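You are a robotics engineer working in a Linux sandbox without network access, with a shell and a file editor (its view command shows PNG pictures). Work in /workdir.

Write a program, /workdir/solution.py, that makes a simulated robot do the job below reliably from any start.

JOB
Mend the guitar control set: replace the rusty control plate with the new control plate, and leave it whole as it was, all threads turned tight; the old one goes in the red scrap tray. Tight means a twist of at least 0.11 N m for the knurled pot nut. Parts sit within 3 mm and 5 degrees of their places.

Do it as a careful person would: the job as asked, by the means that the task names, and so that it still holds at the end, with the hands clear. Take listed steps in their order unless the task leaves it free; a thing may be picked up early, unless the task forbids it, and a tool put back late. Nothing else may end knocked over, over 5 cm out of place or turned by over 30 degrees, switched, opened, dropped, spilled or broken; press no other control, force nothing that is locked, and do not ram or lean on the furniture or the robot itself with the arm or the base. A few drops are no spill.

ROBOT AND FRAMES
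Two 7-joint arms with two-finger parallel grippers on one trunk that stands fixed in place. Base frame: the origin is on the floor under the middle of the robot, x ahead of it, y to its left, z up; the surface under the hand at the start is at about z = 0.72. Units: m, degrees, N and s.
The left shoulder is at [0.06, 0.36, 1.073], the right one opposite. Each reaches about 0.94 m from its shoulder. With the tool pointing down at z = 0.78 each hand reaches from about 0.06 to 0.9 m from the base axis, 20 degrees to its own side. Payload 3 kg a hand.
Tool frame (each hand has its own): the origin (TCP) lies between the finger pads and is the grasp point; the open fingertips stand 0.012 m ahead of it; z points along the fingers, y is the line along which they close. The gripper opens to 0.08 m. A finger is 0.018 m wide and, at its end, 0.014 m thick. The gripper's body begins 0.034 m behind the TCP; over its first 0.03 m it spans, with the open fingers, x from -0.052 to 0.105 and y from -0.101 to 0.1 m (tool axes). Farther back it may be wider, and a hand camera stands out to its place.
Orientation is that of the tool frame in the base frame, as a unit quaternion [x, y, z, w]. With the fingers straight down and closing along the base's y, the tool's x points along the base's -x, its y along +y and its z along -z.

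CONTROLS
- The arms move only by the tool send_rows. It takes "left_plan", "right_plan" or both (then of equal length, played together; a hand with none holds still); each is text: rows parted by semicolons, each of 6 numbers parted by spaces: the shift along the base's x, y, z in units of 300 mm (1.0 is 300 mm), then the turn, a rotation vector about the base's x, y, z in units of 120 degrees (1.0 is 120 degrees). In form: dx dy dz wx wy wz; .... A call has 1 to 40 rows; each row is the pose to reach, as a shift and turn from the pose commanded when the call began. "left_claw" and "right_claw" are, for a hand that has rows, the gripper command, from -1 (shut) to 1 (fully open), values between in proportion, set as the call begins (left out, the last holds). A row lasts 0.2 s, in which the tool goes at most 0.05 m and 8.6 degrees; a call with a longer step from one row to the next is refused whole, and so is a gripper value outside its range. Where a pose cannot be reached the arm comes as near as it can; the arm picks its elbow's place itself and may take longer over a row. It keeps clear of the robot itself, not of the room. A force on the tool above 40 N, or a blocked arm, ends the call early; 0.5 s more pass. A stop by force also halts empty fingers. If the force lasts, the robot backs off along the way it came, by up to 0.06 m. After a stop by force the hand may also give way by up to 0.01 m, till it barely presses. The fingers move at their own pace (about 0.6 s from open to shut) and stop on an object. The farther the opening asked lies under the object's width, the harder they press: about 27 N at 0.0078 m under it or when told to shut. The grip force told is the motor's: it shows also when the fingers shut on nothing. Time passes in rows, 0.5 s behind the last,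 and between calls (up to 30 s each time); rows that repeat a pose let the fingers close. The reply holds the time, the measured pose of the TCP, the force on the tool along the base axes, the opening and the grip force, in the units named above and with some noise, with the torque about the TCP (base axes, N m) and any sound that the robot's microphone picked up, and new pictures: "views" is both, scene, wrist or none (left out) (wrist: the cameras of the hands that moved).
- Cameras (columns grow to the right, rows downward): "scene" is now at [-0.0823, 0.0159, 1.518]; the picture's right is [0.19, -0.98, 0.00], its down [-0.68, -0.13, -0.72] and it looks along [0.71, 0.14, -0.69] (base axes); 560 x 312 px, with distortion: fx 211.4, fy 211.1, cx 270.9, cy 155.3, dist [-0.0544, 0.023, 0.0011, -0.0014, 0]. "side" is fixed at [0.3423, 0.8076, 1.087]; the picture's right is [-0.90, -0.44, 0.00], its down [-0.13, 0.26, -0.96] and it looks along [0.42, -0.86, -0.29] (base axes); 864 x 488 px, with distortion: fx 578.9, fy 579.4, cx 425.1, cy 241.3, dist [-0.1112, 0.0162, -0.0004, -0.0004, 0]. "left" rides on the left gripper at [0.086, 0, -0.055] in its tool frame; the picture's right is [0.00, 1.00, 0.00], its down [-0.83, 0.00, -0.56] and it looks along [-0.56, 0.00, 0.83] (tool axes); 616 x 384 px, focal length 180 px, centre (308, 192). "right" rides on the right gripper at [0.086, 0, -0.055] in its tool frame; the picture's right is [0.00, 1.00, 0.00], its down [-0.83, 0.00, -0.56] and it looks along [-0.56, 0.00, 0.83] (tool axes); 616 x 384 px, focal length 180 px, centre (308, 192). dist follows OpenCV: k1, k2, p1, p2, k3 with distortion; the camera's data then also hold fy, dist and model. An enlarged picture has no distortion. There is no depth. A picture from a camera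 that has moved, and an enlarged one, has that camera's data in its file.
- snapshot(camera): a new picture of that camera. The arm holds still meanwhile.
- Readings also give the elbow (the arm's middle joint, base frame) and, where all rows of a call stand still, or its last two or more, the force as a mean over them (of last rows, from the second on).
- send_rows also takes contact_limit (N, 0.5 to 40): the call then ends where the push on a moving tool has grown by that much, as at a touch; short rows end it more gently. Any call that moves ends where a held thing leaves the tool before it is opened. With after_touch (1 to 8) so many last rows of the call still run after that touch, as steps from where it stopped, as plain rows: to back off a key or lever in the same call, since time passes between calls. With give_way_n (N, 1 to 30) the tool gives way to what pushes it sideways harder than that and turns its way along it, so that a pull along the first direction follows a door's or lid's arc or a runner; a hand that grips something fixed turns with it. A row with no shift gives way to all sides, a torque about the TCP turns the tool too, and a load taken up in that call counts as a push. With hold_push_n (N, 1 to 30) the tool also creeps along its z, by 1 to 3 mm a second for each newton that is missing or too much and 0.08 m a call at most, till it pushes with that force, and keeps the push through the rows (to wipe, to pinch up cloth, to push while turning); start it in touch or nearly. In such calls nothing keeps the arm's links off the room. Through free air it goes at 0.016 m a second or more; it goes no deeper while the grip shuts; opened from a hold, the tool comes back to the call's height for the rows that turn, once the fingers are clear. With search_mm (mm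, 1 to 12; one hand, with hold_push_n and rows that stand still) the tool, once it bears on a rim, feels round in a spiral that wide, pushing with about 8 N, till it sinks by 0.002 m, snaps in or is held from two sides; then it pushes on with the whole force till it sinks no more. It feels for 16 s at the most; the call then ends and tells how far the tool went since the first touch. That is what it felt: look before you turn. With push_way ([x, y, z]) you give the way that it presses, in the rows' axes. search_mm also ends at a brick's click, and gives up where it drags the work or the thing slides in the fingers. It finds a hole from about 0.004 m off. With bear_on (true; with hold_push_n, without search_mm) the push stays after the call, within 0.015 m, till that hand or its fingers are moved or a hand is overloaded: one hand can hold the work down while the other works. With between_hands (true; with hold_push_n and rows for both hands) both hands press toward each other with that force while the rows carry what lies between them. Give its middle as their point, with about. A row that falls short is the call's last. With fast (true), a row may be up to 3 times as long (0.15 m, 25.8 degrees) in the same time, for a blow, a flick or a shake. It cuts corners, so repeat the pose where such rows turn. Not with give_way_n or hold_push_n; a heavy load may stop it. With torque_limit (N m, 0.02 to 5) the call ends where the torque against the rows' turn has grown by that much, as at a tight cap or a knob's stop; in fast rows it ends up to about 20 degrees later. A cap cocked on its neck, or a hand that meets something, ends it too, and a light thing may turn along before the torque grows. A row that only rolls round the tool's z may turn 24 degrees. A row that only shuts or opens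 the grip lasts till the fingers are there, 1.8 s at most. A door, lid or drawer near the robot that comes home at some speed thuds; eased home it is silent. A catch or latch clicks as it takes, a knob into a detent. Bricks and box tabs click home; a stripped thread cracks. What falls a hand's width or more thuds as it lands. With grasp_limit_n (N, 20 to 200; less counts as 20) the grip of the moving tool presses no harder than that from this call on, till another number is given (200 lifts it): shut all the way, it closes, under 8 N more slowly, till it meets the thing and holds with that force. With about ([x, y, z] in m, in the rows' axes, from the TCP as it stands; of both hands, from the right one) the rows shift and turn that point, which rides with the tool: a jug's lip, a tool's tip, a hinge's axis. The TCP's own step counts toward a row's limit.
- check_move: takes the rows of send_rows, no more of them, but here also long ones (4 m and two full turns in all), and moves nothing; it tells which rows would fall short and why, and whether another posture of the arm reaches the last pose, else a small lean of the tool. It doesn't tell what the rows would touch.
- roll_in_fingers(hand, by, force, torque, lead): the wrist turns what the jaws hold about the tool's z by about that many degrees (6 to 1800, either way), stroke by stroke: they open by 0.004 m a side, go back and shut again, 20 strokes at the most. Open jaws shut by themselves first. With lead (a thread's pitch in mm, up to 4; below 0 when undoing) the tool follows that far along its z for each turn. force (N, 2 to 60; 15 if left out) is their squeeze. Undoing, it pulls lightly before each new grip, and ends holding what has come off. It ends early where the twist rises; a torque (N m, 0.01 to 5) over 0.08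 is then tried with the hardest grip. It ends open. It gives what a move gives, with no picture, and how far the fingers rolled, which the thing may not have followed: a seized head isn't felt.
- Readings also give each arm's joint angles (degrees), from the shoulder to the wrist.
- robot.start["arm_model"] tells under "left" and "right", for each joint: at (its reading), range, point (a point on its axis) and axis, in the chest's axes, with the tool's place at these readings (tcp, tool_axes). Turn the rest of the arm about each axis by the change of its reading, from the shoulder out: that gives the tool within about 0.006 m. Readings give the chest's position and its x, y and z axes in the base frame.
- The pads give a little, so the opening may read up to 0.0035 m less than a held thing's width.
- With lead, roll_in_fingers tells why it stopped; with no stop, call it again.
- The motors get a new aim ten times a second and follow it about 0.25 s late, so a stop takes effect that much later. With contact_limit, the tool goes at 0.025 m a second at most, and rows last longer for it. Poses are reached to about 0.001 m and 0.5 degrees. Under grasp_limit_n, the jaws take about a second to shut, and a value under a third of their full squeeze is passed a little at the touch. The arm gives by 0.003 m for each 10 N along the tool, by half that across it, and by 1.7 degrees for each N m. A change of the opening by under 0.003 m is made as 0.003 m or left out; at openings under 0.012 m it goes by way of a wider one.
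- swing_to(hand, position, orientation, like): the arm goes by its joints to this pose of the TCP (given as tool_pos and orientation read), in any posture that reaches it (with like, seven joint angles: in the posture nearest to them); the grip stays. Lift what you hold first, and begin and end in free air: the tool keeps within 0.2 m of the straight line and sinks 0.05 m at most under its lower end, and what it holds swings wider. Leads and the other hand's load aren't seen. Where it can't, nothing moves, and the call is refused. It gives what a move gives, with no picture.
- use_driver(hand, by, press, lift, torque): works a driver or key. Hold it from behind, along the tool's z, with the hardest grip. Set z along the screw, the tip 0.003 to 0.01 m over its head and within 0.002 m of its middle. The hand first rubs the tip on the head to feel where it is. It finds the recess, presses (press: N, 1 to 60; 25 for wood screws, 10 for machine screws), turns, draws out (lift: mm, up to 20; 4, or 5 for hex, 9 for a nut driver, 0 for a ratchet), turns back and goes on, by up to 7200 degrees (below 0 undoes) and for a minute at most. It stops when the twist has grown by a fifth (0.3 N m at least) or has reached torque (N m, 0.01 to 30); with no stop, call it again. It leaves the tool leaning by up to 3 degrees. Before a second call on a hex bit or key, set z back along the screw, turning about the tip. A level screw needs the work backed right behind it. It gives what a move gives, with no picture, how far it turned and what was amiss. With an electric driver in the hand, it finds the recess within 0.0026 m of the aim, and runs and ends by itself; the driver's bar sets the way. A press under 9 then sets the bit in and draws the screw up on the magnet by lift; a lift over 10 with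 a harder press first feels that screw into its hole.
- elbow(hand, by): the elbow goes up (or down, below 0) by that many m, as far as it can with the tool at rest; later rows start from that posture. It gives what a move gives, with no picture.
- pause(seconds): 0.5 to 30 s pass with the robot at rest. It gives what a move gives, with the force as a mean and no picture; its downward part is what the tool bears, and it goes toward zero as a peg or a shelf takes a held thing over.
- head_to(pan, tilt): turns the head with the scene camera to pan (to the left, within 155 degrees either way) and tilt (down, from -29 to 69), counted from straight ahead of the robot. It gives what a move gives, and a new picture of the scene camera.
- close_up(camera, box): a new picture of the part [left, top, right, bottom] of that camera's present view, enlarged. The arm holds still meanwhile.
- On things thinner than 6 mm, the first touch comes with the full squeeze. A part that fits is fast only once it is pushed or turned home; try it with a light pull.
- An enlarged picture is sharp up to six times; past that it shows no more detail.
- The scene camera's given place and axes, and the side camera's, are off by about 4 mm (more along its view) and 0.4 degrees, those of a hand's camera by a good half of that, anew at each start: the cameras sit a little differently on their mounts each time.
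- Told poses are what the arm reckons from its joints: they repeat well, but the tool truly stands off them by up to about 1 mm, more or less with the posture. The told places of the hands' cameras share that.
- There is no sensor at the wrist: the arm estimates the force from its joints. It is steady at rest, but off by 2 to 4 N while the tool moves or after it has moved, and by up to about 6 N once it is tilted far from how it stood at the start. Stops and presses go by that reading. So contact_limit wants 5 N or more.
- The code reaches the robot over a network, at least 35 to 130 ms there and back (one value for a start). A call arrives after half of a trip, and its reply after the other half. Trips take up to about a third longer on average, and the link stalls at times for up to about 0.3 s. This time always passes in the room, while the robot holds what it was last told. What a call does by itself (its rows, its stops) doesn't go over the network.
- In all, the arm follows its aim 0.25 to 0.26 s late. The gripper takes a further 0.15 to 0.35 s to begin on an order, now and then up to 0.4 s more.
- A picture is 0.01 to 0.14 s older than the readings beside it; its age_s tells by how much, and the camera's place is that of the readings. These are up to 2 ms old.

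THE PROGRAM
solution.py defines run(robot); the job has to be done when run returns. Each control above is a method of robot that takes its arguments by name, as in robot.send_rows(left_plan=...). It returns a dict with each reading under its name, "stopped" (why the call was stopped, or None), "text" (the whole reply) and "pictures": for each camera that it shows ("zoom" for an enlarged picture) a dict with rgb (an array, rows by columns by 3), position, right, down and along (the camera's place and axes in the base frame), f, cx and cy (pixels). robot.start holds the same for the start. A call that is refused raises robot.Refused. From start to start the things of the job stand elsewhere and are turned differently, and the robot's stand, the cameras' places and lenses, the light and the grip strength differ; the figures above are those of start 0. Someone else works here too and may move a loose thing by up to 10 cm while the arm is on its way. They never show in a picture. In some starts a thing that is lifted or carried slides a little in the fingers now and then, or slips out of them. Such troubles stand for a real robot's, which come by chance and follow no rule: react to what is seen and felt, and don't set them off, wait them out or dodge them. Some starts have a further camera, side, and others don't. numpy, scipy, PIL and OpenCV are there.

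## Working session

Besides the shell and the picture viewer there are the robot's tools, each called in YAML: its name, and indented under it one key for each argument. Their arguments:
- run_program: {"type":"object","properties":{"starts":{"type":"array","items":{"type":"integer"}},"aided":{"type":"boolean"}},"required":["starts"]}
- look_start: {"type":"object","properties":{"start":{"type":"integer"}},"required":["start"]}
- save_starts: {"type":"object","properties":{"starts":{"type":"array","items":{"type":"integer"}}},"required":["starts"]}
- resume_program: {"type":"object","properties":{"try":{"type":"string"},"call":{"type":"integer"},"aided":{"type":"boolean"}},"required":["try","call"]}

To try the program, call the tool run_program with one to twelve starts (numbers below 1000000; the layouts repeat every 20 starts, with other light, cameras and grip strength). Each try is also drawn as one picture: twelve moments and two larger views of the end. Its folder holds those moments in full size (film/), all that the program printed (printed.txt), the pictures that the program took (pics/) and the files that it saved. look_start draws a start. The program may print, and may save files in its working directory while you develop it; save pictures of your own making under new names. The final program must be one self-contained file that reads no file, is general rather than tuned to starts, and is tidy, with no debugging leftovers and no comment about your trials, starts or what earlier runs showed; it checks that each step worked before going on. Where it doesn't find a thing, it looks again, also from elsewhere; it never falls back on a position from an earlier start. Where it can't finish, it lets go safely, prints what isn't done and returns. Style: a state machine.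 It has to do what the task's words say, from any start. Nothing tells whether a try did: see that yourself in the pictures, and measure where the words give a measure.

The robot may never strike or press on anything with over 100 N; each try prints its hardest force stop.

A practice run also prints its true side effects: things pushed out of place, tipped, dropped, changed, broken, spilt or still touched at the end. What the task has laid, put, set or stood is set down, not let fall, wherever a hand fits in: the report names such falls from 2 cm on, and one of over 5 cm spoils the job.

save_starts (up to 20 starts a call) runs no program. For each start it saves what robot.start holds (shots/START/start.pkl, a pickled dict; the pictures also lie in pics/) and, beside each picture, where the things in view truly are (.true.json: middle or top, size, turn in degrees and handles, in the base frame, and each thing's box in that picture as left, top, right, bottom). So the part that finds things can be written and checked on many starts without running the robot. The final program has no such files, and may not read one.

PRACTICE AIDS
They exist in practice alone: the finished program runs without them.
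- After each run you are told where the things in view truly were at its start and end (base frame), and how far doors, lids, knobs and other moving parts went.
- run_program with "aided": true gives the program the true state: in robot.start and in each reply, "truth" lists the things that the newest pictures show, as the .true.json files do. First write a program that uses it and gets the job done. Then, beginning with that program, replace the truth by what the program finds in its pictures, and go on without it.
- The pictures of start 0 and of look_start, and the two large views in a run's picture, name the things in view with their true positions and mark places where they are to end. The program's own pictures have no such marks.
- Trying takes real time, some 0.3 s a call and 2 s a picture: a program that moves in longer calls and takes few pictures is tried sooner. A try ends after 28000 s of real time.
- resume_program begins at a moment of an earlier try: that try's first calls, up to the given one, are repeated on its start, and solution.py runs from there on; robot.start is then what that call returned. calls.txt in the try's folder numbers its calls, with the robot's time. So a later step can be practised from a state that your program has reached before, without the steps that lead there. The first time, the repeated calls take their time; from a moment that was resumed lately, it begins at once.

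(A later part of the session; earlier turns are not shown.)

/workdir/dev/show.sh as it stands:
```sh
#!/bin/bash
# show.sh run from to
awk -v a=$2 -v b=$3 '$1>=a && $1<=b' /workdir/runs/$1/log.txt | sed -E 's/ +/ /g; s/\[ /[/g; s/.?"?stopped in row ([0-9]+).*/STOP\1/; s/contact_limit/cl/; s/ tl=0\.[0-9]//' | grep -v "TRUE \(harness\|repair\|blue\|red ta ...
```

```bash
cd /workdir/dev; grep -n "above 40\|40 N\|force on the tool" ../runs/032_start104/log.txt | cut -c1-260; ./show.sh 032_start104 228 262 190 | grep -v "^ *[0-9]* [0-9.]* TRUE \(knurled\|scrap\|red\)"
```

```text
59:  44   80.3     l 32 [  0.   0. -32.   0.   0.   0.]  {'contact_limit': 5} -> [429.4   9.8 735.4] h=-0.3 tl=0.4 w=18.9 g=22.9 F=[0.3, 1.5, 0.9] Mz=0.15 ["stopped in row 16 (left hand): the force on the tool changed by as much as was asked; the commanded pos
82:  63  110.2     l 32 [  0.   0. -32.   0.   0.   0.]  {'contact_limit': 5} -> [467.5  65.  734.9] h=-0.2 tl=0.4 w=18.9 g=23.0 F=[-0.3, 0.8, 0.6] Mz=0.19 ["stopped in row 17 (left hand): the force on the tool changed by as much as was asked; the commanded po
100:  76  126.3     l 12 [  0.   0. -12.   0.   0.   0.]  {'contact_limit': 5} -> [584.6  11.8 784.7] h=0.1 tl=0.1 w=23.9 g=0.1 F=[1.1, -0.1, 1.1] Mz=0.16 ["stopped in row 7 (left hand): the force on the tool changed by as much as was asked; the commanded pose
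157: 131  228.2     l 32 [  0.   0. -32.   0.   0.   0.]  {'contact_limit': 5} -> [429.3 -72.8 732.4] h=-0.1 tl=0.5 w=14.3 g=23.0 F=[-0.3, 0.8, 1.0] Mz=0.14 ["stopped in row 13 (left hand): the force on the tool changed by as much as was asked; the commanded p
172: 145  245.4     l 12 [  0.   0. -12.   0.   0.   0.]  {'contact_limit': 5} -> [584.5  65.8 784.7] h=-0.2 tl=0.1 w=24.4 g=0.0 F=[0.1, 0.6, 1.9] Mz=0.1 ["stopped in row 6 (left hand): the force on the tool changed by as much as was asked; the commanded pose 
230: 201  350.1     l 32 [  0.   0. -32.   0.   0.   0.]  {'contact_limit': 5} -> [434.8 113.4 732.5] h=0.2 tl=0.5 w=14.3 g=23.1 F=[-0.4, -0.1, 1.0] Mz=0.2 ["stopped in row 14 (left hand): the force on the tool changed by as much as was asked; the commanded po
271: 237  412.0     r 1 [0. 0. 0. 0. 0. 0.] o=0  -> [ 589.  -130.2  745.6] h=0.3 tl=0.6 w=42.8 g=0.1 F=[1.1, 1.5, 0.4] Mz=0.07 ['stops so far: 1, the hardest at 40 N', 'stopped in row 1 (right hand): the force on the tool passed its limit at 40 N (the readings
274: 238  413.3     r 1 [0. 0. 0. 0. 0. 0.]   -> [ 589.  -130.2  745.6] h=0.3 tl=0.6 w=34.7 g=0.2 F=[1.0, 1.4, 0.5] Mz=0.07 ['stops so far: 1, the hardest at 40 N']
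275: 239  414.3     r 1 [0. 0. 0. 0. 0. 0.] o=45  -> [ 589.  -130.2  745.6] h=0.3 tl=0.6 w=44.6 g=0.0 F=[1.0, 1.2, 0.6] Mz=0.08 ['stops so far: 1, the hardest at 40 N']
276: 240  418.3     r 17 [ 0.   0.  80.4  0.   0.   0. ]   -> [ 588.7 -130.4  825.8] h=0.3 tl=0.6 w=44.6 g=0.0 F=[1.7, 0.5, -0.2] Mz=0.03 ['stops so far: 1, the hardest at 40 N']
278: 241  419.9     r 5 [-36.    0.7  78.2  -0.1   0.6  -0.7]   -> [ 552.6 -129.8  904.4] h=-0.2 tl=0.4 w=44.6 g=0.0 F=[1.7, 1.3, -0.8] Mz=0.0 ['stops so far: 1, the hardest at 40 N']
280: 243  422.8     r 11 [ 33.1 -18.9  -0.4  -0.3   0.2  69.8]   -> [ 585.7 -148.6  903.8] h=69.4 tl=0.1 w=44.6 g=0.1 F=[-0.7, 1.8, 0.7] Mz=0.02 ['stops so far: 1, the hardest at 40 N']
281: 245  427.2     r 19 [  -2.9   36.     0.2    0.1   -0.1 -129.8]   -> [ 583.1 -112.   903.9] h=-60.2 tl=0.4 w=44.6 g=0.1 F=[1.9, -0.6, 1.6] Mz=-0.03 ['stops so far: 1, the hardest at 40 N']
284: 247  435.7     r 10 [-30.4 -17.7   0.1  -0.2  -0.4  59.8]   -> [ 552.9 -130.3  904.5] h=-0.3 tl=0.2 w=44.6 g=0.1 F=[1.7, 2.1, 2.2] Mz=0.11 ['stops so far: 1, the hardest at 40 N']
286: 249  439.4     r 11 [ 32.8 -18.4  -0.5  -0.1   0.2  69.9]   -> [ 585.6 -148.6  903.4] h=69.3 tl=0.2 w=44.6 g=0.1 F=[0.7, 1.1, 1.5] Mz=0.09 ['stops so far: 1, the hardest at 40 N']
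288: 251  444.8     r 19 [  -2.8   36.     0.6    0.1   -0.2 -129.7]   -> [ 582.4 -112.6  903.9] h=-60.0 tl=0.2 w=44.6 g=0.1 F=[1.5, -1.5, 0.1] Mz=-0.04 ['stops so far: 1, the hardest at 40 N']
291: 253  448.4     r 10 [-29.7 -17.1   0.1   0.2  -0.   59.6]   -> [ 553.1 -129.5  904.4] h=-0.6 tl=0.3 w=44.6 g=0.1 F=[2.0, 2.2, 0.9] Mz=0.05 ['stops so far: 1, the hardest at 40 N']
293: 255  450.6     r 4 [ 23.6 -36.5 -55.4   0.    0.3   0.2]   -> [ 576.1 -166.3  849.1] h=-0.6 tl=0.2 w=44.6 g=0.1 F=[2.4, 0.4, 0.2] Mz=0.04 ['stops so far: 1, the hardest at 40 N']
294: 257  454.1     r 14 [ 0.6  0.3 -0.1  0.2 -0.  90.2]   -> [ 577.2 -165.8  848.5] h=89.8 tl=0.3 w=44.6 g=0.0 F=[0.5, 1.2, 1.2] Mz=0.11 ['stops so far: 1, the hardest at 40 N']
296: 259  458.1     r 14 [ 57.5   1.8   0.5  -0.1  -0.3 -90.2]   -> [ 634.9 -163.8  849. ] h=-0.6 tl=0.1 w=44.6 g=0.1 F=[1.1, 0.9, 0.8] Mz=-0.04 ['stops so far: 1, the hardest at 40 N']
297: 261  461.6     r 14 [-0.2 -0.2  0.   0.1 -0.1 90.2]   -> [ 634.7 -163.9  849.1] h=89.7 tl=0.3 w=44.6 g=0.1 F=[0.6, -0.3, 1.0] Mz=0.0 ['stops so far: 1, the hardest at 40 N']
299: 263  465.5     r 14 [-30.   -2.1  -0.1   0.3  -0.1 -90.1]   -> [ 604.8 -166.7  849.3] h=-0.3 tl=0.6 w=44.6 g=0.0 F=[2.0, 0.5, 0.7] Mz=0.05 ['stops so far: 1, the hardest at 40 N']
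300: 265  469.0     r 14 [-0.1  0.7 -0.3 -0.6  0.1 89.9]   -> [ 604.2 -165.6  849.3] h=89.7 tl=0.4 w=44.6 g=0.0 F=[1.1, 0.7, 1.0] Mz=0.06 ['stops so far: 1, the hardest at 40 N']
302: 267  471.1     r 5 [-18.5  16.9  54.7   0.2   0.4 -20.1]   -> [ 585.5 -148.8  903.1] h=69.5 tl=0.2 w=44.6 g=0.0 F=[1.5, 0.9, -0.5] Mz=0.11 ['stops so far: 1, the hardest at 40 N']
304: 269  474.8     r 11 [-12.8 -13.2 -54.1   0.1  -0.1 -69.9]   -> [ 573.4 -161.7  849.4] h=-0.3 tl=0.3 w=44.6 g=0.1 F=[1.3, 1.3, 2.5] Mz=0.06 ['stops so far: 1, the hardest at 40 N']
305: 271  478.3     r 14 [-0.7 -0.3 -0.4 -0.  -0.4 89.9]   -> [ 572.2 -161.9  848.9] h=89.5 tl=0.3 w=44.6 g=0.0 F=[0.8, 0.8, 0.4] Mz=0.01 ['stops so far: 1, the hardest at 40 N']
307: 273  482.1     r 14 [ 52.5   1.9   0.1   0.    0.4 -89.9]   -> [ 624.8 -160.1  849. ] h=-0.2 tl=0.2 w=44.6 g=0.1 F=[0.5, 1.3, 0.7] Mz=0.02 ['stops so far: 1, the hardest at 40 N']
308: 275  485.6     r 14 [-0.1  0.1  0.  -0.2  0.  89.8]   -> [ 625.  -160.1  849.1] h=89.5 tl=0.4 w=44.6 g=0.0 F=[1.0, 0.2, 1.9] Mz=0.02 ['stops so far: 1, the hardest at 40 N']
310: 277  489.6     r 14 [-54.3  74.1  -0.1   0.1  -0.4 -89.9]   -> [571.2 -85.8 849.4] h=-0.3 tl=0.4 w=44.6 g=0.0 F=[3.0, -1.2, 1.8] Mz=0.11 ['stops so far: 1, the hardest at 40 N']
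311: 279  493.1     r 14 [-0.5 -0.2 -0.4 -0.4  0.2 89.9]   -> [570.3 -86.3 848.6] h=89.4 tl=0.4 w=44.6 g=0.0 F=[1.3, 1.2, 0.0] Mz=0.15 ['stops so far: 1, the hardest at 40 N']
313: 281  498.5     r 21 [  12.5  -26.3   55.4    0.6    0.  -149.7]   -> [ 582.5 -112.9  904.1] h=-60.4 tl=0.4 w=44.6 g=0.2 F=[1.7, 1.9, -0.1] Mz=0.0 ['stops so far: 1, the hardest at 40 N']
315: 283  502.1     r 10 [ -9.8 -61.1 -55.1  -0.4   0.1  60. ]   -> [ 572.9 -173.9  849. ] h=-0.1 tl=0.0 w=44.6 g=0.1 F=[1.5, 1.5, 1.7] Mz=0.04 ['stops so far: 1, the hardest at 40 N']
316: 285  505.6     r 14 [-0.2 -0.1  0.   0.   0.  89.7]   -> [ 572.7 -173.8  849. ] h=89.4 tl=0.5 w=44.6 g=0.1 F=[1.6, 0.8, 1.3] Mz=0.1 ['stops so far: 1, the hardest at 40 N']
318: 287  509.5     r 14 [ 56.   -0.2   0.    0.    0.5 -89.7]   -> [ 628.9 -173.6  848.6] h=-0.3 tl=0.5 w=44.6 g=0.2 F=[0.2, 1.3, 1.6] Mz=0.05 ['stops so far: 1, the hardest at 40 N']
319: 289  513.0     r 14 [-0.2 -0.4  0.4  0.4 -0.4 89.9]   -> [ 628.2 -174.1  849.5] h=89.7 tl=0.1 w=44.6 g=0.0 F=[2.1, 0.3, 1.3] Mz=-0.03 ['stops so far: 1, the hardest at 40 N']
321: 291  516.9     r 14 [-27.5   0.1  -0.5  -0.1   0.  -90.1]   -> [ 600.7 -174.3  849.1] h=-0.3 tl=0.1 w=44.6 g=0.1 F=[2.3, -0.2, 0.9] Mz=-0.03 ['stops so far: 1, the hardest at 40 N']
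322: 293  520.4     r 14 [-0.   0.3 -0.1 -0.1 -0.1 89.9]   -> [ 600.6 -174.1  848.7] h=89.6 tl=0.0 w=44.6 g=0.2 F=[1.1, 0.5, 0.3] Mz=0.07 ['stops so far: 1, the hardest at 40 N']
326: 295  521.6     r 1 [0. 0. 0. 0. 0. 0.]   -> [ 600.6 -174.1  848.7] h=89.6 tl=0.0 w=44.6 g=0.0 F=[0.9, 0.5, 0.3] Mz=0.07 ['stops so far: 1, the hardest at 40 N']
328: 296  525.0     r 14 [-47.9  44.4  55.3   0.    0.  -90. ]   -> [ 553.1 -129.   904.2] h=-0.3 tl=0.5 w=44.6 g=0.0 F=[1.8, 0.1, -0.5] Mz=0.05 ['stops so far: 1, the hardest at 40 N']
329: 298  527.9     r 11 [ 32.6 -19.7  -0.2  -0.2   0.5  69.9]   -> [ 585.5 -148.5  904. ] h=69.8 tl=0.4 w=44.6 g=0.1 F=[2.0, 1.1, -0.6] Mz=0.07 ['stops so far: 1, the hardest at 40 N']
330: 300  532.4     r 19 [  -2.7   35.9   -0.     0.2   -0.5 -130.2]   -> [ 582.7 -113.1  903.9] h=-60.5 tl=0.3 w=44.6 g=0.0 F=[1.0, 0.0, 1.3] Mz=-0.02 ['stops so far: 1, the hardest at 40 N']
333: 302  539.8     r 1 [0. 0. 0. 0. 0. 0.] o=43  -> [ 582.7 -113.1  903.9] h=-60.5 tl=0.3 w=41.6 g=0.1 F=[1.1, -0.1, 1.5] Mz=-0.01 ['stops so far: 1, the hardest at 40 N']
334: 303  542.4     r 10 [  6.4 -17.2 -77.9  -0.1   0.2  60.9]   -> [ 589.2 -130.8  826.1] h=0.2 tl=0.1 w=41.6 g=0.1 F=[1.1, 1.1, 2.0] Mz=0.07 ['stops so far: 1, the hardest at 40 N']
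335: 304  544.8     r 3 [ -0.1   0.5 -35.6  -0.    0.2   0.2]  {'contact_limit': 12} -> [ 589.2 -130.4  790.4] h=0.1 tl=0.1 w=41.6 g=0.0 F=[0.8, 0.3, 1.5] Mz=0.15 ['stops so far: 1, the hardest at 40 N']
337: 306  547.7     r 11 [  0.3   0.2 -42.9  -0.    0.2  -0.1]  {'contact_limit': 9} -> [ 589.3 -129.7  747.5] h=0.1 tl=0.6 w=41.6 g=0.0 F=[1.3, -0.3, 2.5] Mz=0.07 ['stops so far: 1, the hardest at 40 N']
338: 307  549.5     r 15 [  0.   0. -15.   0.   0.   0.]  {'contact_limit': 5} -> [ 590.1 -129.1  745.2] h=0.1 tl=0.6 w=41.6 g=0.1 F=[2.2, -0.3, 2.4] Mz=0.07 ['stops so far: 1, the hardest at 40 N', "stopped in row 6 (right hand): the force on the tool changed
339: 308  550.3     r 1 [0.  0.  0.8 0.  0.  0. ]   -> [ 589.5 -129.3  746.3] h=0.1 tl=0.6 w=41.6 g=0.0 F=[2.5, 0.8, 1.2] Mz=0.09 ['stops so far: 1, the hardest at 40 N']
340: 309  551.5     r 3 [-0.  -0.9  0.   0.1 -0.2 -0.1]   -> [ 589.5 -130.5  746.3] h=0.2 tl=0.4 w=41.6 g=0.0 F=[0.7, -0.2, 1.0] Mz=0.13 ['stops so far: 1, the hardest at 40 N']
343: 311  553.4     r 1 [0. 0. 0. 0. 0. 0.] o=0 {'grasp_limit_n': 200} -> [ 589.4 -130.5  746.2] h=0.2 tl=0.4 w=32.7 g=22.8 F=[1.0, -0.3, 0.5] Mz=0.14 ['stops so far: 1, the hardest at 40 N']
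344: 312  555.7     r 9 [ 0.  0. 35.  0.  0.  0.]  {'contact_limit': 20} -> [ 589.5 -130.4  781. ] h=0.1 tl=0.4 w=32.7 g=22.4 F=[2.0, 0.7, -1.0] Mz=0.11 ['stops so far: 1, the hardest at 40 N']
346: 313  559.0     r 5 [-2.   0.8 55.3 -4.6 -0.3  0.1]  {'contact_limit': 12} -> [ 587.8 -129.6  836.1] h=0.5 tl=4.2 w=32.7 g=23.1 F=[1.3, -0.6, -1.6] Mz=0.05 ['stops so far: 1, the hardest at 40 N']
350: 316  562.0     r 4 [  0.8   0.1 -40.8   0.7  -0.1  -0.5]  {'contact_limit': 12} -> [ 588.4 -130.2  795.5] h=-0.1 tl=3.7 w=32.7 g=23.4 F=[1.6, 2.1, 2.6] Mz=0.04 ['stops so far: 1, the hardest at 40 N']
351: 317  563.2     r 3 [ 0.2  0.7  0.   0.2 -0.2  0.1]   -> [ 588.1 -129.   795. ] h=-0.1 tl=3.6 w=32.7 g=23.0 F=[1.6, 0.6, 0.8] Mz=0.01 ['stops so far: 1, the hardest at 40 N']
352: 318  564.4     r 3 [ 0.5 -0.5  0.5  0.   0.2  0.1]   -> [ 589.5 -129.9  796. ] h=-0.1 tl=3.7 w=32.7 g=23.0 F=[0.5, 1.4, 0.1] Mz=0.01 ['stops so far: 1, the hardest at 40 N']
353: 319  566.6     r 8 [  0.   0. -36.   0.   0.   0.]  {'contact_limit': 9} -> [ 588.7 -129.4  760. ] h=-0.1 tl=3.7 w=32.7 g=23.2 F=[0.0, 1.6, 1.4] Mz=-0.03 ['stops so far: 1, the hardest at 40 N']
354: 320  570.5     r 32 [  0.   0. -32.   0.   0.   0.]  {'contact_limit': 5} -> [ 589.2 -129.1  747. ] h=-0.1 tl=3.6 w=32.7 g=22.9 F=[1.6, 0.8, 3.1] Mz=-0.01 ['stops so far: 1, the hardest at 40 N', "stopped in row 16 (right hand): the force on the tool chan
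355: 321  571.4     r 1 [0. 0. 0. 0. 0. 0.] o=43  -> [ 589.3 -129.1  747.3] h=-0.1 tl=3.6 w=42.6 g=0.0 F=[1.9, 1.1, 3.3] Mz=-0.02 ['stops so far: 1, the hardest at 40 N']
356: 322  573.2     r 5 [ 0.  0. 40.  0.  0.  0.]   -> [ 588.8 -129.3  787.1] h=-0.1 tl=3.6 w=42.8 g=0.0 F=[0.8, 0.9, 1.3] Mz=0.02 ['stops so far: 1, the hardest at 40 N']
361: 324  575.4     r 7 [ 0.   0.  88.9  0.   0.   0. ]   -> [ 588.8 -129.3  875.7] h=-0.1 tl=3.6 w=42.8 g=0.0 F=[1.0, 1.3, -0.4] Mz=0.09 ['stops so far: 1, the hardest at 40 N']
362: 325  578.4     r 12 [-168.8 -320.7  124.3    3.6    0.1    0.1] o=80  -> [ 419.7 -449.8 1000.3] h=0.2 tl=0.2 w=79.8 g=0.0 F=[1.9, 1.2, 0.6] Mz=0.03 ['stops so far: 1, the hardest at 40 N']
363: 326  579.6     l 1 [0. 0. 0. 0. 0. 0.] o=43  -> [ 420.5  450.5 1000.1] h=-0.3 tl=0.2 w=43.0 g=0.0 F=[-0.5, 0.3, -1.5] Mz=0.03 ['stops so far: 1, the hardest at 40 N']
364: 327  583.0     l 14 [ 124.5 -189.5 -174.1   -0.2   -0.2  -89.7]   -> [544.1 261.  825.7] h=-90.2 tl=0.2 w=43.0 g=0.0 F=[0.1, 0.6, 0.1] Mz=0.1 ['stops so far: 1, the hardest at 40 N']
365: 328  585.2     l 3 [  0.9   0.  -30.1  -0.    0.2   0.1]  {'contact_limit': 12} -> [545.6 260.9 796. ] h=-89.8 tl=0.3 w=43.0 g=0.1 F=[-0.5, 0.8, 0.2] Mz=0.14 ['stops so far: 1, the hardest at 40 N']
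367: 330  588.1     l 11 [ -0.2  -0.4 -43.4   0.1  -0.2  -0.1]  {'contact_limit': 9} -> [545.4 261.  752.7] h=-89.8 tl=0.3 w=43.0 g=0.0 F=[0.0, 0.0, 0.3] Mz=0.07 ['stops so far: 1, the hardest at 40 N']
368: 331  591.7     l 15 [  0.   0. -15.   0.   0.   0.]  {'contact_limit': 5} -> [545.4 260.9 741.1] h=-89.8 tl=0.0 w=43.0 g=0.1 F=[-0.2, 0.3, 0.2] Mz=0.11 ['stops so far: 1, the hardest at 40 N', "stopped in row 15 (left hand): the force on the tool changed 
369: 332  592.7     l 2 [0.  0.  4.5 0.  0.  0. ]   -> [545.5 260.7 745.9] h=-89.8 tl=0.0 w=43.0 g=0.0 F=[-0.6, 0.3, -1.6] Mz=0.01 ['stops so far: 1, the hardest at 40 N']
371: 334  594.5     l 1 [0. 0. 0. 0. 0. 0.] o=0 {'grasp_limit_n': 200} -> [545.5 260.7 745.8] h=-89.8 tl=0.2 w=32.9 g=23.4 F=[-0.8, 0.3, -1.7] Mz=0.0 ['stops so far: 1, the hardest at 40 N']
372: 335  596.9     l 9 [ 0.  0. 35.  0.  0.  0.]  {'contact_limit': 20} -> [545.1 260.9 780.9] h=-89.8 tl=0.0 w=32.9 g=23.1 F=[-0.2, 0.0, -3.0] Mz=-0.15 ['stops so far: 1, the hardest at 40 N']
376: 337  598.8     l 5 [ 0.   0.  45.1  0.   0.   0. ]   -> [545.7 260.3 825.2] h=-89.8 tl=0.0 w=32.9 g=22.3 F=[0.1, 0.1, -2.4] Mz=-0.19 ['stops so far: 1, the hardest at 40 N']
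377: 338  600.6     l 6 [ -20.  -121.7    1.1    0.    -0.2   -0.4]   -> [525.6 138.7 826.6] h=-90.6 tl=0.4 w=32.9 g=23.1 F=[-0.3, 0.7, -1.1] Mz=0.05 ['stops so far: 1, the hardest at 40 N']
379: 339  601.8     l 1 [0. 0. 0. 0. 0. 0.] o=47  -> [525.6 138.8 826.6] h=-90.6 tl=0.5 w=46.9 g=0.0 F=[-0.4, 0.6, -0.3] Mz=0.05 ['stops so far: 1, the hardest at 40 N']
380: 340  603.2     l 1 [0. 0. 0. 0. 0. 0.] o=0  -> [525.6 138.8 826.6] h=-90.6 tl=0.5 w=0.0 g=17.5 F=[-0.4, 0.7, -0.3] Mz=0.05 ['stops so far: 1, the hardest at 40 N']
383: 341  604.0     l 1 [0. 0. 0. 0. 0. 0.]   -> [525.6 138.8 826.6] h=-90.6 tl=0.5 w=0.0 g=17.7 F=[-0.4, 0.6, -0.2] Mz=0.05 ['stops so far: 1, the hardest at 40 N']
384: 342  605.1     l 1 [0. 0. 0. 0. 0. 0.] o=10  -> [525.5 138.8 826.6] h=-90.6 tl=0.5 w=9.9 g=0.0 F=[-0.3, 0.8, -0.3] Mz=0.07 ['stops so far: 1, the hardest at 40 N']
386: 343  608.5     l 14 [-39.6   4.4  77.4  -0.5   0.3  90.2]   -> [485.4 143.1 904.2] h=-0.1 tl=0.5 w=9.9 g=0.1 F=[1.1, -0.3, -1.6] Mz=-0.02 ['stops so far: 1, the hardest at 40 N']
388: 345  611.4     l 11 [ 33.8  18.7  -0.2   0.3  -0.4 -70.3]   -> [519.3 161.4 904.2] h=-70.6 tl=0.3 w=9.9 g=0.1 F=[-1.0, 0.2, -1.5] Mz=0.14 ['stops so far: 1, the hardest at 40 N']
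389: 347  615.9     l 19 [ -3.5 -35.7  -0.2  -0.3   0.2 130.2]   -> [516.3 126.2 903.9] h=59.7 tl=0.5 w=9.9 g=0.0 F=[-0.6, 1.0, -1.0] Mz=0.15 ['stops so far: 1, the hardest at 40 N']
393: 349  624.6     l 1 [0. 0. 0. 0. 0. 0.] o=0  -> [516.4 126.1 903.9] h=59.7 tl=0.3 w=0.0 g=18.5 F=[-0.6, 1.0, -0.9] Mz=0.13 ['stops so far: 1, the hardest at 40 N']
< truncated lines 79-221 >
...tl=0.2 w=0.0 g=18.6 F=[0.0, -1.0, 2.4] Mz=0.09 ['stops so far: 1, the hardest at 40 N', "stopped in row 15 (left hand): the force on the tool changed 
622: 544 1093.3     l 35 [-37.4  59.2   0.    0.    0.    0. ]  {'hold_push_n': 6, 'push_way': [0, 0, -1]} -> [442.7 235.8 734.8] h=-42.7 tl=0.2 w=0.0 g=17.9 F=[2.2, -2.4, 3.0] Mz=0.04 ['stops so far: 1, the hardest at 40 N']
623: 545 1095.3     l 7 [ 0.   0.  91.2 -0.  -0.  -0. ]   -> [442.  236.1 824.4] h=-42.7 tl=0.1 w=0.0 g=18.1 F=[-0.3, -0.9, -1.2] Mz=-0.17 ['stops so far: 1, the hardest at 40 N']
625: 546 1097.5     l 8 [-27.5 -17.8  79.6   0.    0.1  42.3]   -> [414.4 217.8 904.2] h=-0.5 tl=0.5 w=0.0 g=17.5 F=[0.6, 0.0, -1.3] Mz=-0.02 ['stops so far: 1, the hardest at 40 N']
627: 548 1100.4     l 11 [ 33.4  19.1  -0.2   0.5   0.1 -69.9]   -> [448.2 237.  904.1] h=-70.4 tl=0.2 w=0.0 g=17.3 F=[-0.6, -0.6, -0.5] Mz=0.0 ['stops so far: 1, the hardest at 40 N']
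628: 550 1104.9     l 19 [ -3.8 -36.2  -0.1  -0.2   0.1 130. ]   -> [443.9 200.7 903.8] h=59.7 tl=0.1 w=0.0 g=17.9 F=[0.3, 1.4, 0.3] Mz=0.13 ['stops so far: 1, the hardest at 40 N']
632: 552 1113.1     l 1 [0. 0. 0. 0. 0. 0.] o=0  -> [443.9 200.7 903.8] h=59.6 tl=0.1 w=0.0 g=18.0 F=[0.4, 1.4, 0.2] Mz=0.13 ['stops so far: 1, the hardest at 40 N']
633: 553 1117.8     l 21 [  14.1   14.   -77.8   -0.1   -0.1 -147.8]   -> [458.  215.5 825.9] h=-88.1 tl=0.3 w=0.0 g=17.8 F=[-0.2, -0.5, 1.7] Mz=0.07 ['stops so far: 1, the hardest at 40 N']
634: 554 1120.5     l 4 [ -0.   -0.8 -40.7  -0.2  -0.1  -0.1]  {'contact_limit': 12} -> [458.8 214.3 785.7] h=-88.2 tl=0.3 w=0.0 g=17.2 F=[0.8, 0.0, 0.5] Mz=0.23 ['stops so far: 1, the hardest at 40 N']
636: 556 1123.0     l 8 [  0.   0. -35.   0.   0.   0.]  {'contact_limit': 9} -> [458.6 214.3 750.6] h=-88.2 tl=0.3 w=0.0 g=18.1 F=[1.1, -0.5, 1.8] Mz=0.1 ['stops so far: 1, the hardest at 40 N']
637: 557 1127.4     l 30 [  0.   0. -30.   0.   0.   0.]  {'contact_limit': 5} -> [458.  213.8 734.7] h=-88.2 tl=0.3 w=0.0 g=18.7 F=[0.3, -0.4, 1.8] Mz=0.12 ['stops so far: 1, the hardest at 40 N', "stopped in row 19 (left hand): the force on the tool changed 
638: 558 1129.6     l 8 [-11.8   9.3   0.    0.    0.    0. ]  {'hold_push_n': 6, 'push_way': [0, 0, -1]} -> [447.5 223.3 734.8] h=-88.2 tl=0.2 w=0.0 g=18.4 F=[2.1, -1.0, 5.9] Mz=0.06 ['stops so far: 1, the hardest at 40 N']
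639: 559 1131.6     l 7 [ 0.   0.  91.2  0.  -0.   0. ]   -> [446.3 223.7 823.9] h=-88.2 tl=0.4 w=0.0 g=17.6 F=[0.1, 0.0, -1.2] Mz=0.0 ['stops so far: 1, the hardest at 40 N']
641: 560 1132.8     l 3 [0.  0.  2.1 0.  0.  0. ]   -> [446.5 223.6 826.4] h=-88.2 tl=0.4 w=0.0 g=17.9 F=[0.2, -0.3, -1.3] Mz=-0.03 ['stops so far: 1, the hardest at 40 N']
642: 561 1136.2     l 14 [-36.9  -2.3  77.6   0.4   0.1  87.8]   -> [409.5 220.8 904.7] h=-0.5 tl=0.0 w=0.0 g=18.4 F=[-0.4, -0.1, -1.5] Mz=0.0 ['stops so far: 1, the hardest at 40 N']
644: 563 1139.1     l 11 [ 33.4  19.1  -0.7   0.    0.  -69.9]   -> [443.1 240.5 903.6] h=-70.4 tl=0.2 w=0.0 g=18.0 F=[-0.5, 0.2, 0.0] Mz=0.13 ['stops so far: 1, the hardest at 40 N']
645: 565 1143.6     l 19 [ -3.6 -36.7   0.4  -0.2  -0.1 130. ]   -> [439.6 203.4 904. ] h=59.5 tl=0.3 w=0.0 g=17.6 F=[0.9, 1.2, -1.0] Mz=0.09 ['stops so far: 1, the hardest at 40 N']
648: 567 1151.2     l 1 [0. 0. 0. 0. 0. 0.] o=43  -> [439.6 203.4 904. ] h=59.3 tl=0.3 w=42.8 g=0.1 F=[0.9, 1.2, -1.0] Mz=0.11 ['stops so far: 1, the hardest at 40 N']
649: 568 1156.1     l 21 [  13.2   12.9  -78.    -0.1    0.4 -147.3]   -> [452.9 216.4 826.1] h=-87.5 tl=0.5 w=42.8 g=0.1 F=[0.4, 0.7, 0.0] Mz=0.17 ['stops so far: 1, the hardest at 40 N']
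650: 569 1159.0     l 4 [ -0.1  -0.1 -47.8  -0.3  -0.3  -0.5]  {'contact_limit': 12} -> [453.  216.6 778.1] h=-87.9 tl=0.2 w=42.8 g=0.1 F=[0.2, 1.2, 1.3] Mz=0.22 ['stops so far: 1, the hardest at 40 N']
652: 571 1162.0     l 11 [ -0.1   0.  -42.8   0.    0.2  -0.1]  {'contact_limit': 9} -> [452.2 216.4 735. ] h=-88.4 tl=0.2 w=42.8 g=0.1 F=[0.9, 0.7, 1.5] Mz=0.1 ['stops so far: 1, the hardest at 40 N']
653: 572 1163.8     l 15 [  0.   0. -15.   0.   0.   0.]  {'contact_limit': 5} -> [452.7 216.2 732.3] h=-88.4 tl=0.1 w=42.8 g=0.0 F=[0.7, 0.1, 1.2] Mz=0.17 ['stops so far: 1, the hardest at 40 N', "stopped in row 6 (left hand): the force on the tool changed by
654: 573 1164.5     l 1 [0.  0.  0.8 0.  0.  0. ]   -> [452.9 216.1 733.4] h=-88.4 tl=0.2 w=42.8 g=0.1 F=[0.8, 0.0, -0.1] Mz=0.04 ['stops so far: 1, the hardest at 40 N']
655: 574 1165.7     l 3 [-0.   0.5  0.   0.   0.2  0.4]   -> [452.7 217.2 733.3] h=-87.9 tl=0.3 w=42.8 g=0.1 F=[0.7, -0.5, 0.0] Mz=-0.04 ['stops so far: 1, the hardest at 40 N']
656: 575 1166.9     l 3 [ 0.2 -0.6  0.1  0.1 -0.2 -0.1]   -> [452.8 216.3 733.4] h=-87.9 tl=0.2 w=42.8 g=0.0 F=[1.1, -0.2, 0.0] Mz=0.14 ['stops so far: 1, the hardest at 40 N']
658: 577 1168.8     l 1 [0. 0. 0. 0. 0. 0.] o=0 {'grasp_limit_n': 200} -> [452.8 216.4 733.3] h=-87.9 tl=0.4 w=32.7 g=22.9 F=[1.0, -0.5, -0.2] Mz=0.11 ['stops so far: 1, the hardest at 40 N']
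659: 578 1171.2     l 9 [ 0.  0. 35.  0.  0.  0.]  {'contact_limit': 20} -> [453.1 215.8 768.1] h=-87.9 tl=0.4 w=32.7 g=23.5 F=[0.4, 0.3, -2.0] Mz=-0.05 ['stops so far: 1, the hardest at 40 N']
663: 580 1173.0     l 5 [ 0.   0.  57.9  0.  -0.   0. ]   -> [452.2 216.  825.7] h=-87.9 tl=0.4 w=32.7 g=22.8 F=[-0.6, -0.8, -1.7] Mz=0.07 ['stops so far: 1, the hardest at 40 N']
664: 581 1175.4     l 9 [  61.6 -149.8    5.6   -0.1   -1.    -2.4]   -> [514.   66.6 831.4] h=-90.2 tl=1.5 w=32.7 g=22.9 F=[-0.1, 0.0, -0.4] Mz=0.04 ['stops so far: 1, the hardest at 40 N']
667: 583 1177.1     l 5 [68.7  0.6  1.4  0.2  0.3  0.5]   -> [583.2  67.6 833.2] h=-89.8 tl=1.0 w=32.7 g=22.7 F=[0.0, -0.6, -0.8] Mz=0.01 ['stops so far: 1, the hardest at 40 N']
670: 585 1179.1     l 6 [ -0.2  -0.1 -20.    0.1   0.3   0.4]  {'contact_limit': 9} -> [583.1  67.6 813.5] h=-89.2 tl=0.8 w=32.7 g=23.0 F=[0.7, 0.0, -0.2] Mz=0.14 ['stops so far: 1, the hardest at 40 N']
673: 587 1180.5     l 3 [-0.1 -0.  -4.1  0.2  0.5 -0.2]  {'contact_limit': 9} -> [582.9  66.9 808.6] h=-89.7 tl=0.8 w=32.7 g=23.2 F=[1.0, -0.6, 0.1] Mz=0.23 ['stops so far: 1, the hardest at 40 N']
674: 588 1183.9     l 14 [  0.   0. -14.   0.   0.   0.]  {'contact_limit': 5} -> [583.2  67.6 795.6] h=-89.8 tl=0.9 w=32.7 g=23.2 F=[0.6, 0.1, 0.7] Mz=0.06 ['stops so far: 1, the hardest at 40 N']
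675: 589 1186.5     l 20 [  0.   0. -20.   0.   0.   0.]  {'contact_limit': 5} -> [583.4  66.6 788.4] h=-89.6 tl=0.8 w=32.7 g=22.4 F=[0.9, 0.0, 1.6] Mz=0.25 ['stops so far: 1, the hardest at 40 N', "stopped in row 10 (left hand): the force on the tool changed 
678: 591 1204.6     l 1 [0. 0. 0. 0. 0. 0.]  {'hold_push_n': 8, 'search_mm': 2} -> [583.7  66.7 778.6] h=-93.4 tl=0.4 w=32.7 g=23.2 F=[-1.9, -0.6, 8.4] Mz=0.22 ['the left tool went since the first touch: [0.0, -0.0001, -0.0044]', 'stops so far: 1, the hardest 
679: 592 1206.2     l 12 [  0.   0. -12.   0.   0.   0.]  {'contact_limit': 8} -> [583.2  66.6 778.7] h=-93.1 tl=0.8 w=32.7 g=22.6 F=[-0.7, -0.1, 1.2] Mz=0.09 ['stops so far: 1, the hardest at 40 N', "stopped in row 5 (left hand): the force on the tool changed
680: 593 1207.4     l 1 [0. 0. 0. 0. 0. 0.] o=43  -> [583.2  66.7 778.6] h=-93.1 tl=0.8 w=42.6 g=0.0 F=[-0.1, -0.8, -0.5] Mz=0.09 ['stops so far: 1, the hardest at 40 N']
681: 594 1209.0     l 5 [ 0.  0. 50. -0.  0.  0.]   -> [582.8  66.6 828.2] h=-93.1 tl=0.6 w=42.6 g=0.0 F=[0.8, 0.8, 0.1] Mz=0.06 ['stops so far: 1, the hardest at 40 N']
686: 596 1211.5     l 5 [ 0.   0.  47.8 -0.   0.  -0. ]   -> [582.8  66.3 876.6] h=-93.1 tl=0.8 w=42.6 g=0.1 F=[0.7, 1.1, -0.7] Mz=0.01 ['stops so far: 1, the hardest at 40 N']
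687: 597 1214.9     l 14 [-162.8  383.7  123.4   -0.6   -0.6   93.1] o=80  -> [ 419.8  450.5 1000. ] h=0.1 tl=0.3 w=79.6 g=0.0 F=[-0.6, -0.6, -0.5] Mz=0.15 ['stops so far: 1, the hardest at 40 N']
688: 598 1216.5     r 1 [0. 0. 0. 0. 0. 0.] o=24  -> [ 419.8 -449.8 1000.3] h=0.2 tl=0.2 w=24.4 g=0.0 F=[1.9, 0.5, 1.3] Mz=0.01 ['stops so far: 1, the hardest at 40 N']
689: 599 1219.7     r 13 [   9.9  376.8 -174.3   -0.1   -0.1   -0. ]   -> [429.3 -73.3 825.6] h=0.2 tl=0.2 w=24.4 g=0.0 F=[1.1, -0.6, 1.7] Mz=0.02 ['stops so far: 1, the hardest at 40 N']
690: 600 1222.4     r 4 [  0.4   0.3 -42.4  -0.1  -0.1  -0. ]  {'contact_limit': 12} -> [429.5 -73.2 783.9] h=0.2 tl=0.2 w=24.4 g=0.0 F=[1.4, 1.9, 1.7] Mz=-0.01 ['stops so far: 1, the hardest at 40 N']
692: 602 1223.8     r 3 [ 0.8  0.7  0.  -0.1 -0.1  0. ]   -> [430.6 -71.9 783.8] h=0.0 tl=0.3 w=24.4 g=0.0 F=[0.7, 0.6, 2.5] Mz=0.01 ['stops so far: 1, the hardest at 40 N']
693: 603 1225.0     r 3 [-0.3 -0.6  0.1  0.2  0.2  0.2]   -> [430.8 -72.7 783.8] h=0.6 tl=0.3 w=24.4 g=0.2 F=[0.6, 1.0, 2.3] Mz=0.01 ['stops so far: 1, the hardest at 40 N']
694: 604 1227.8     r 11 [ -0.5   0.2 -43.6   0.2   0.2  -0.3]  {'contact_limit': 9} -> [429.8 -72.6 740.3] h=0.3 tl=0.3 w=24.4 g=0.1 F=[0.7, -0.3, 3.0] Mz=0.01 ['stops so far: 1, the hardest at 40 N']
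695: 605 1230.6     r 15 [  0.   0. -15.   0.   0.   0.]  {'contact_limit': 5} -> [429.6 -72.2 732.2] h=0.3 tl=0.2 w=24.4 g=0.1 F=[2.0, 1.0, 2.6] Mz=-0.03 ['stops so far: 1, the hardest at 40 N', "stopped in row 11 (right hand): the force on the tool changed b
696: 606 1231.4     r 1 [0. 0. 1. 0. 0. 0.]   -> [429.6 -72.3 733.3] h=0.3 tl=0.2 w=24.4 g=0.0 F=[2.1, 0.9, 1.5] Mz=-0.07 ['stops so far: 1, the hardest at 40 N']
697: 607 1232.6     r 3 [ 0.7 -0.2  0.   0.  -0.2 -0.1]   -> [430.5 -72.2 733.1] h=0.3 tl=0.2 w=24.4 g=0.0 F=[1.2, 0.6, 1.2] Mz=-0.07 ['stops so far: 1, the hardest at 40 N']
699: 609 1233.9     r 1 [0. 0. 0. 0. 0. 0.] o=0 {'grasp_limit_n': 200} -> [430.5 -72.2 733.1] h=-0.2 tl=0.2 w=14.0 g=22.9 F=[0.7, 0.6, 1.2] Mz=-0.06 ['stops so far: 1, the hardest at 40 N']
700: 610 1236.3     r 9 [ 0.  0. 35.  0.  0.  0.]  {'contact_limit': 20} -> [430.6 -72.4 768.4] h=-0.3 tl=0.3 w=14.0 g=23.1 F=[1.0, 0.8, -0.6] Mz=-0.11 ['stops so far: 1, the hardest at 40 N']
701: 611 1238.5     r 8 [  0.    0.  107.6  -0.    0.    0. ]   -> [430.6 -72.7 876. ] h=-0.2 tl=0.2 w=14.0 g=23.1 F=[1.3, 0.4, 1.2] Mz=-0.11 ['stops so far: 1, the hardest at 40 N']
702: 612 1241.5     r 12 [ -10.6 -377.3  124.    -0.1   -0.1    0.2] o=80  -> [ 419.8 -450.2  999.6] h=-0.1 tl=0.4 w=80.0 g=0.0 F=[1.6, 0.9, 0.9] Mz=0.05 ['heard: thud', 'stops so far: 1, the hardest at 40 N']
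 228 396.5 r 3 [0. 0. 13.4 0. -0. 0. ] -> [584.1 66. 826.7] h=89.7 w=32.9 g=22.8 F=[1.3, 1.5, 0.4] Mz=-0.05 
 229 399.9 r 14 [7. -197.1 4.4 -0. -0. -89.6] -> [591.8 -130.8 830.7] h=0.3 w=32.9 g=23.2 F=[1.3, 1.5, 0.3] Mz=0.07 
 230 399.9 TRUE rusty control plate [0.595, -0.131, 0.824] -180.0 0
 230 399.9 fit TRAY [230] q=0.88 [592. -130.4 729. 0. 0. 0.1] d [-2.6 0.7 0. 0. 0. 0.2] 
 231 401.2 r 3 [-3.3 0.4 0.4 0.2 -0.3 -0.2] {'cl': 12} -> [587.9 -130.5 831. ] h=-0.2 w=32.9 g=23.4 F=[1.3, 0.6, 1.2] Mz=0.04 
 232 401.2 TRUE rusty control plate [0.592, -0.131, 0.824] 180.0 1
 232 401.2 fit PLATE [232] q=0.90 [591.5 -130.3 824. -0.3 -0.4 179.8] d [0.1 0.2 1.1 0. -0.6 0.1] 
 233 404.1 r 4 [0.5 -0.1 -41. -0.3 -0.4 0.3] {'cl': 12} -> [588.2 -130.6 790.1] h=0.3 w=32.9 g=23.6 F=[1.4, -0.3, 1.3] Mz=0.04 
 234 406.3 r 8 [0. 0. -36. 0. 0. 0.] {'cl': 9} -> [588.5 -130.8 754.3] h=0.3 w=32.9 g=22.8 F=[0.9, -0.3, 2.2] Mz=-0.03 
 235 409.3 r 12 [0. 0. -11.6 0. 0. 0. ] {'cl': 5} -> [589. -130.2 745.3] h=0.3 w=32.9 g=22.7 F=[0.4, 0.2, 6.0] Mz=0.11 
 235 409.3 DROP rusty plate
 236 410.9 r 1 [0. 0. 0. 0. 0. 0.] o=47 -> [589. -130.4 745.3] h=0.3 w=46.9 g=0.1 F=[1.1, 0.9, 1.5] Mz=0.09 
 237 412.0 r 1 [0. 0. 0. 0. 0. 0.] o=0 -> [589. -130.2 745.6] h=0.3 w=42.8 g=0.1 F=[1.1, 1.5, 0.4] Mz=0.07 ['stops so far: 1, the hardest at 40 N', STOP1
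 237 412.0 !! SETBACK scrap_plate the rusty plate met nothing to rest on
 237 412.0 == recover rusty plate
 238 413.3 r 1 [0. 0. 0. 0. 0. 0.] -> [589. -130.2 745.6] h=0.3 w=34.7 g=0.2 F=[1.0, 1.4, 0.5] Mz=0.07 ['stops so far: 1, the hardest at 40 N']
 239 414.3 r 1 [0. 0. 0. 0. 0. 0.] o=45 -> [589. -130.2 745.6] h=0.3 w=44.6 g=0.0 F=[1.0, 1.2, 0.6] Mz=0.08 ['stops so far: 1, the hardest at 40 N']
 240 418.3 r 17 [0. 0. 80.4 0. 0. 0. ] -> [588.7 -130.4 825.8] h=0.3 w=44.6 g=0.0 F=[1.7, 0.5, -0.2] Mz=0.03 ['stops so far: 1, the hardest at 40 N']
 240 418.3 == find rusty plate
 241 419.9 r 5 [-36. 0.7 78.2 -0.1 0.6 -0.7] -> [552.6 -129.8 904.4] h=-0.2 w=44.6 g=0.0 F=[1.7, 1.3, -0.8] Mz=0.0 ['stops so far: 1, the hardest at 40 N']
 242 419.9 TRUE rusty control plate [0.593, -0.13, 0.734] -180.0 0
 243 422.8 r 11 [33.1 -18.9 -0.4 -0.3 0.2 69.8] -> [585.7 -148.6 903.8] h=69.4 w=44.6 g=0.1 F=[-0.7, 1.8, 0.7] Mz=0.02 ['stops so far: 1, the hardest at 40 N']
 245 427.2 r 19 [-2.9 36. 0.2 0.1 -0.1 -129.8] -> [583.1 -112. 903.9] h=-60.2 w=44.6 g=0.1 F=[1.9, -0.6, 1.6] Mz=-0.03 ['stops so far: 1, the hardest at 40 N']
 246 427.2 fit PLATE [242, 244, 246] q=0.73 [593.1 -130.3 732.6 -1. -0.4 -179.7] d [0.5 -0.1 -0.6 -1. 0. -0.2] 
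 246 427.2 - search rusty plate 
 247 435.7 r 10 [-30.4 -17.7 0.1 -0.2 -0.4 59.8] -> [552.9 -130.3 904.5] h=-0.3 w=44.6 g=0.1 F=[1.7, 2.1, 2.2] Mz=0.11 ['stops so far: 1, the hardest at 40 N']
 248 435.7 cand [248] ['0.30 [472.7 -52. 729. 95. ]', '0.28 [576.7 -64. 729. -175. ]', '0.26 [472.7 -24. 729. 95. ]']
 249 439.4 r 11 [32.8 -18.4 -0.5 -0.1 0.2 69.9] -> [585.6 -148.6 903.4] h=69.3 w=44.6 g=0.1 F=[0.7, 1.1, 1.5] Mz=0.09 ['stops so far: 1, the hardest at 40 N']
 250 439.4 cand [250] ['0.45 [700.7 -128. 729. 95. ]', '0.40 [700.7 -100. 729. 95. ]', '0.35 [700.7 -156. 729. -90. ]']
 251 444.8 r 19 [-2.8 36. 0.6 0.1 -0.2 -129.7] -> [582.4 -112.6 903.9] h=-60.0 w=44.6 g=0.1 F=[1.5, -1.5, 0.1] Mz=-0.04 ['stops so far: 1, the hardest at 40 N']
 252 444.8 cand [252] ['0.45 [700.7 -58. 729. 90. ]', '0.42 [700.7 -88. 729. 90. ]', '0.42 [700.7 -126. 729. 95. ]']
 252 444.8 - search rusty plate 
 253 448.4 r 10 [-29.7 -17.1 0.1 0.2 -0. 59.6] -> [553.1 -129.5 904.4] h=-0.6 w=44.6 g=0.1 F=[2.0, 2.2, 0.9] Mz=0.05 ['stops so far: 1, the hardest at 40 N']
 254 448.4 cand [254] ['0.73 [576.7 -166. 729. -180. ]', '0.69 [634.7 -164. 729. 175. ]', '0.62 [604.7 -166. 729. -180. ]']
 255 450.6 r 4 [23.6 -36.5 -55.4 0. 0.3 0.2] -> [576.1 -166.3 849.1] h=-0.6 w=44.6 g=0.1 F=[2.4, 0.4, 0.2] Mz=0.04 ['stops so far: 1, the hardest at 40 N']
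 257 454.1 r 14 [0.6 0.3 -0.1 0.2 -0. 90.2] -> [577.2 -165.8 848.5] h=89.8 w=44.6 g=0.0 F=[0.5, 1.2, 1.2] Mz=0.11 ['stops so far: 1, the hardest at 40 N']
 258 454.1 fit PLATE [256, 258] q=0.43 [575.9 -162.7 728.9 0.3 -0.4 -182.4] d [-0.7 3.3 -0.1 0.3 -0.4 -2.4] 
 259 458.1 r 14 [57.5 1.8 0.5 -0.1 -0.3 -90.2] -> [634.9 -163.8 849. ] h=-0.6 w=44.6 g=0.1 F=[1.1, 0.9, 0.8] Mz=-0.04 ['stops so far: 1, the hardest at 40 N']
 261 461.6 r 14 [-0.2 -0.2 0. 0.1 -0.1 90.2] -> [634.7 -163.9 849.1] h=89.7 w=44.6 g=0.1 F=[0.6, -0.3, 1.0] Mz=0.0 ['stops so far: 1, the hardest at 40 N']
 262 461.6 fit PLATE [260, 262] q=0.42 [636.5 -162.8 728.8 -0.2 -0.6 177.6] d [1.9 1.1 -0.2 -0.2 -0.6 2.6] 
```

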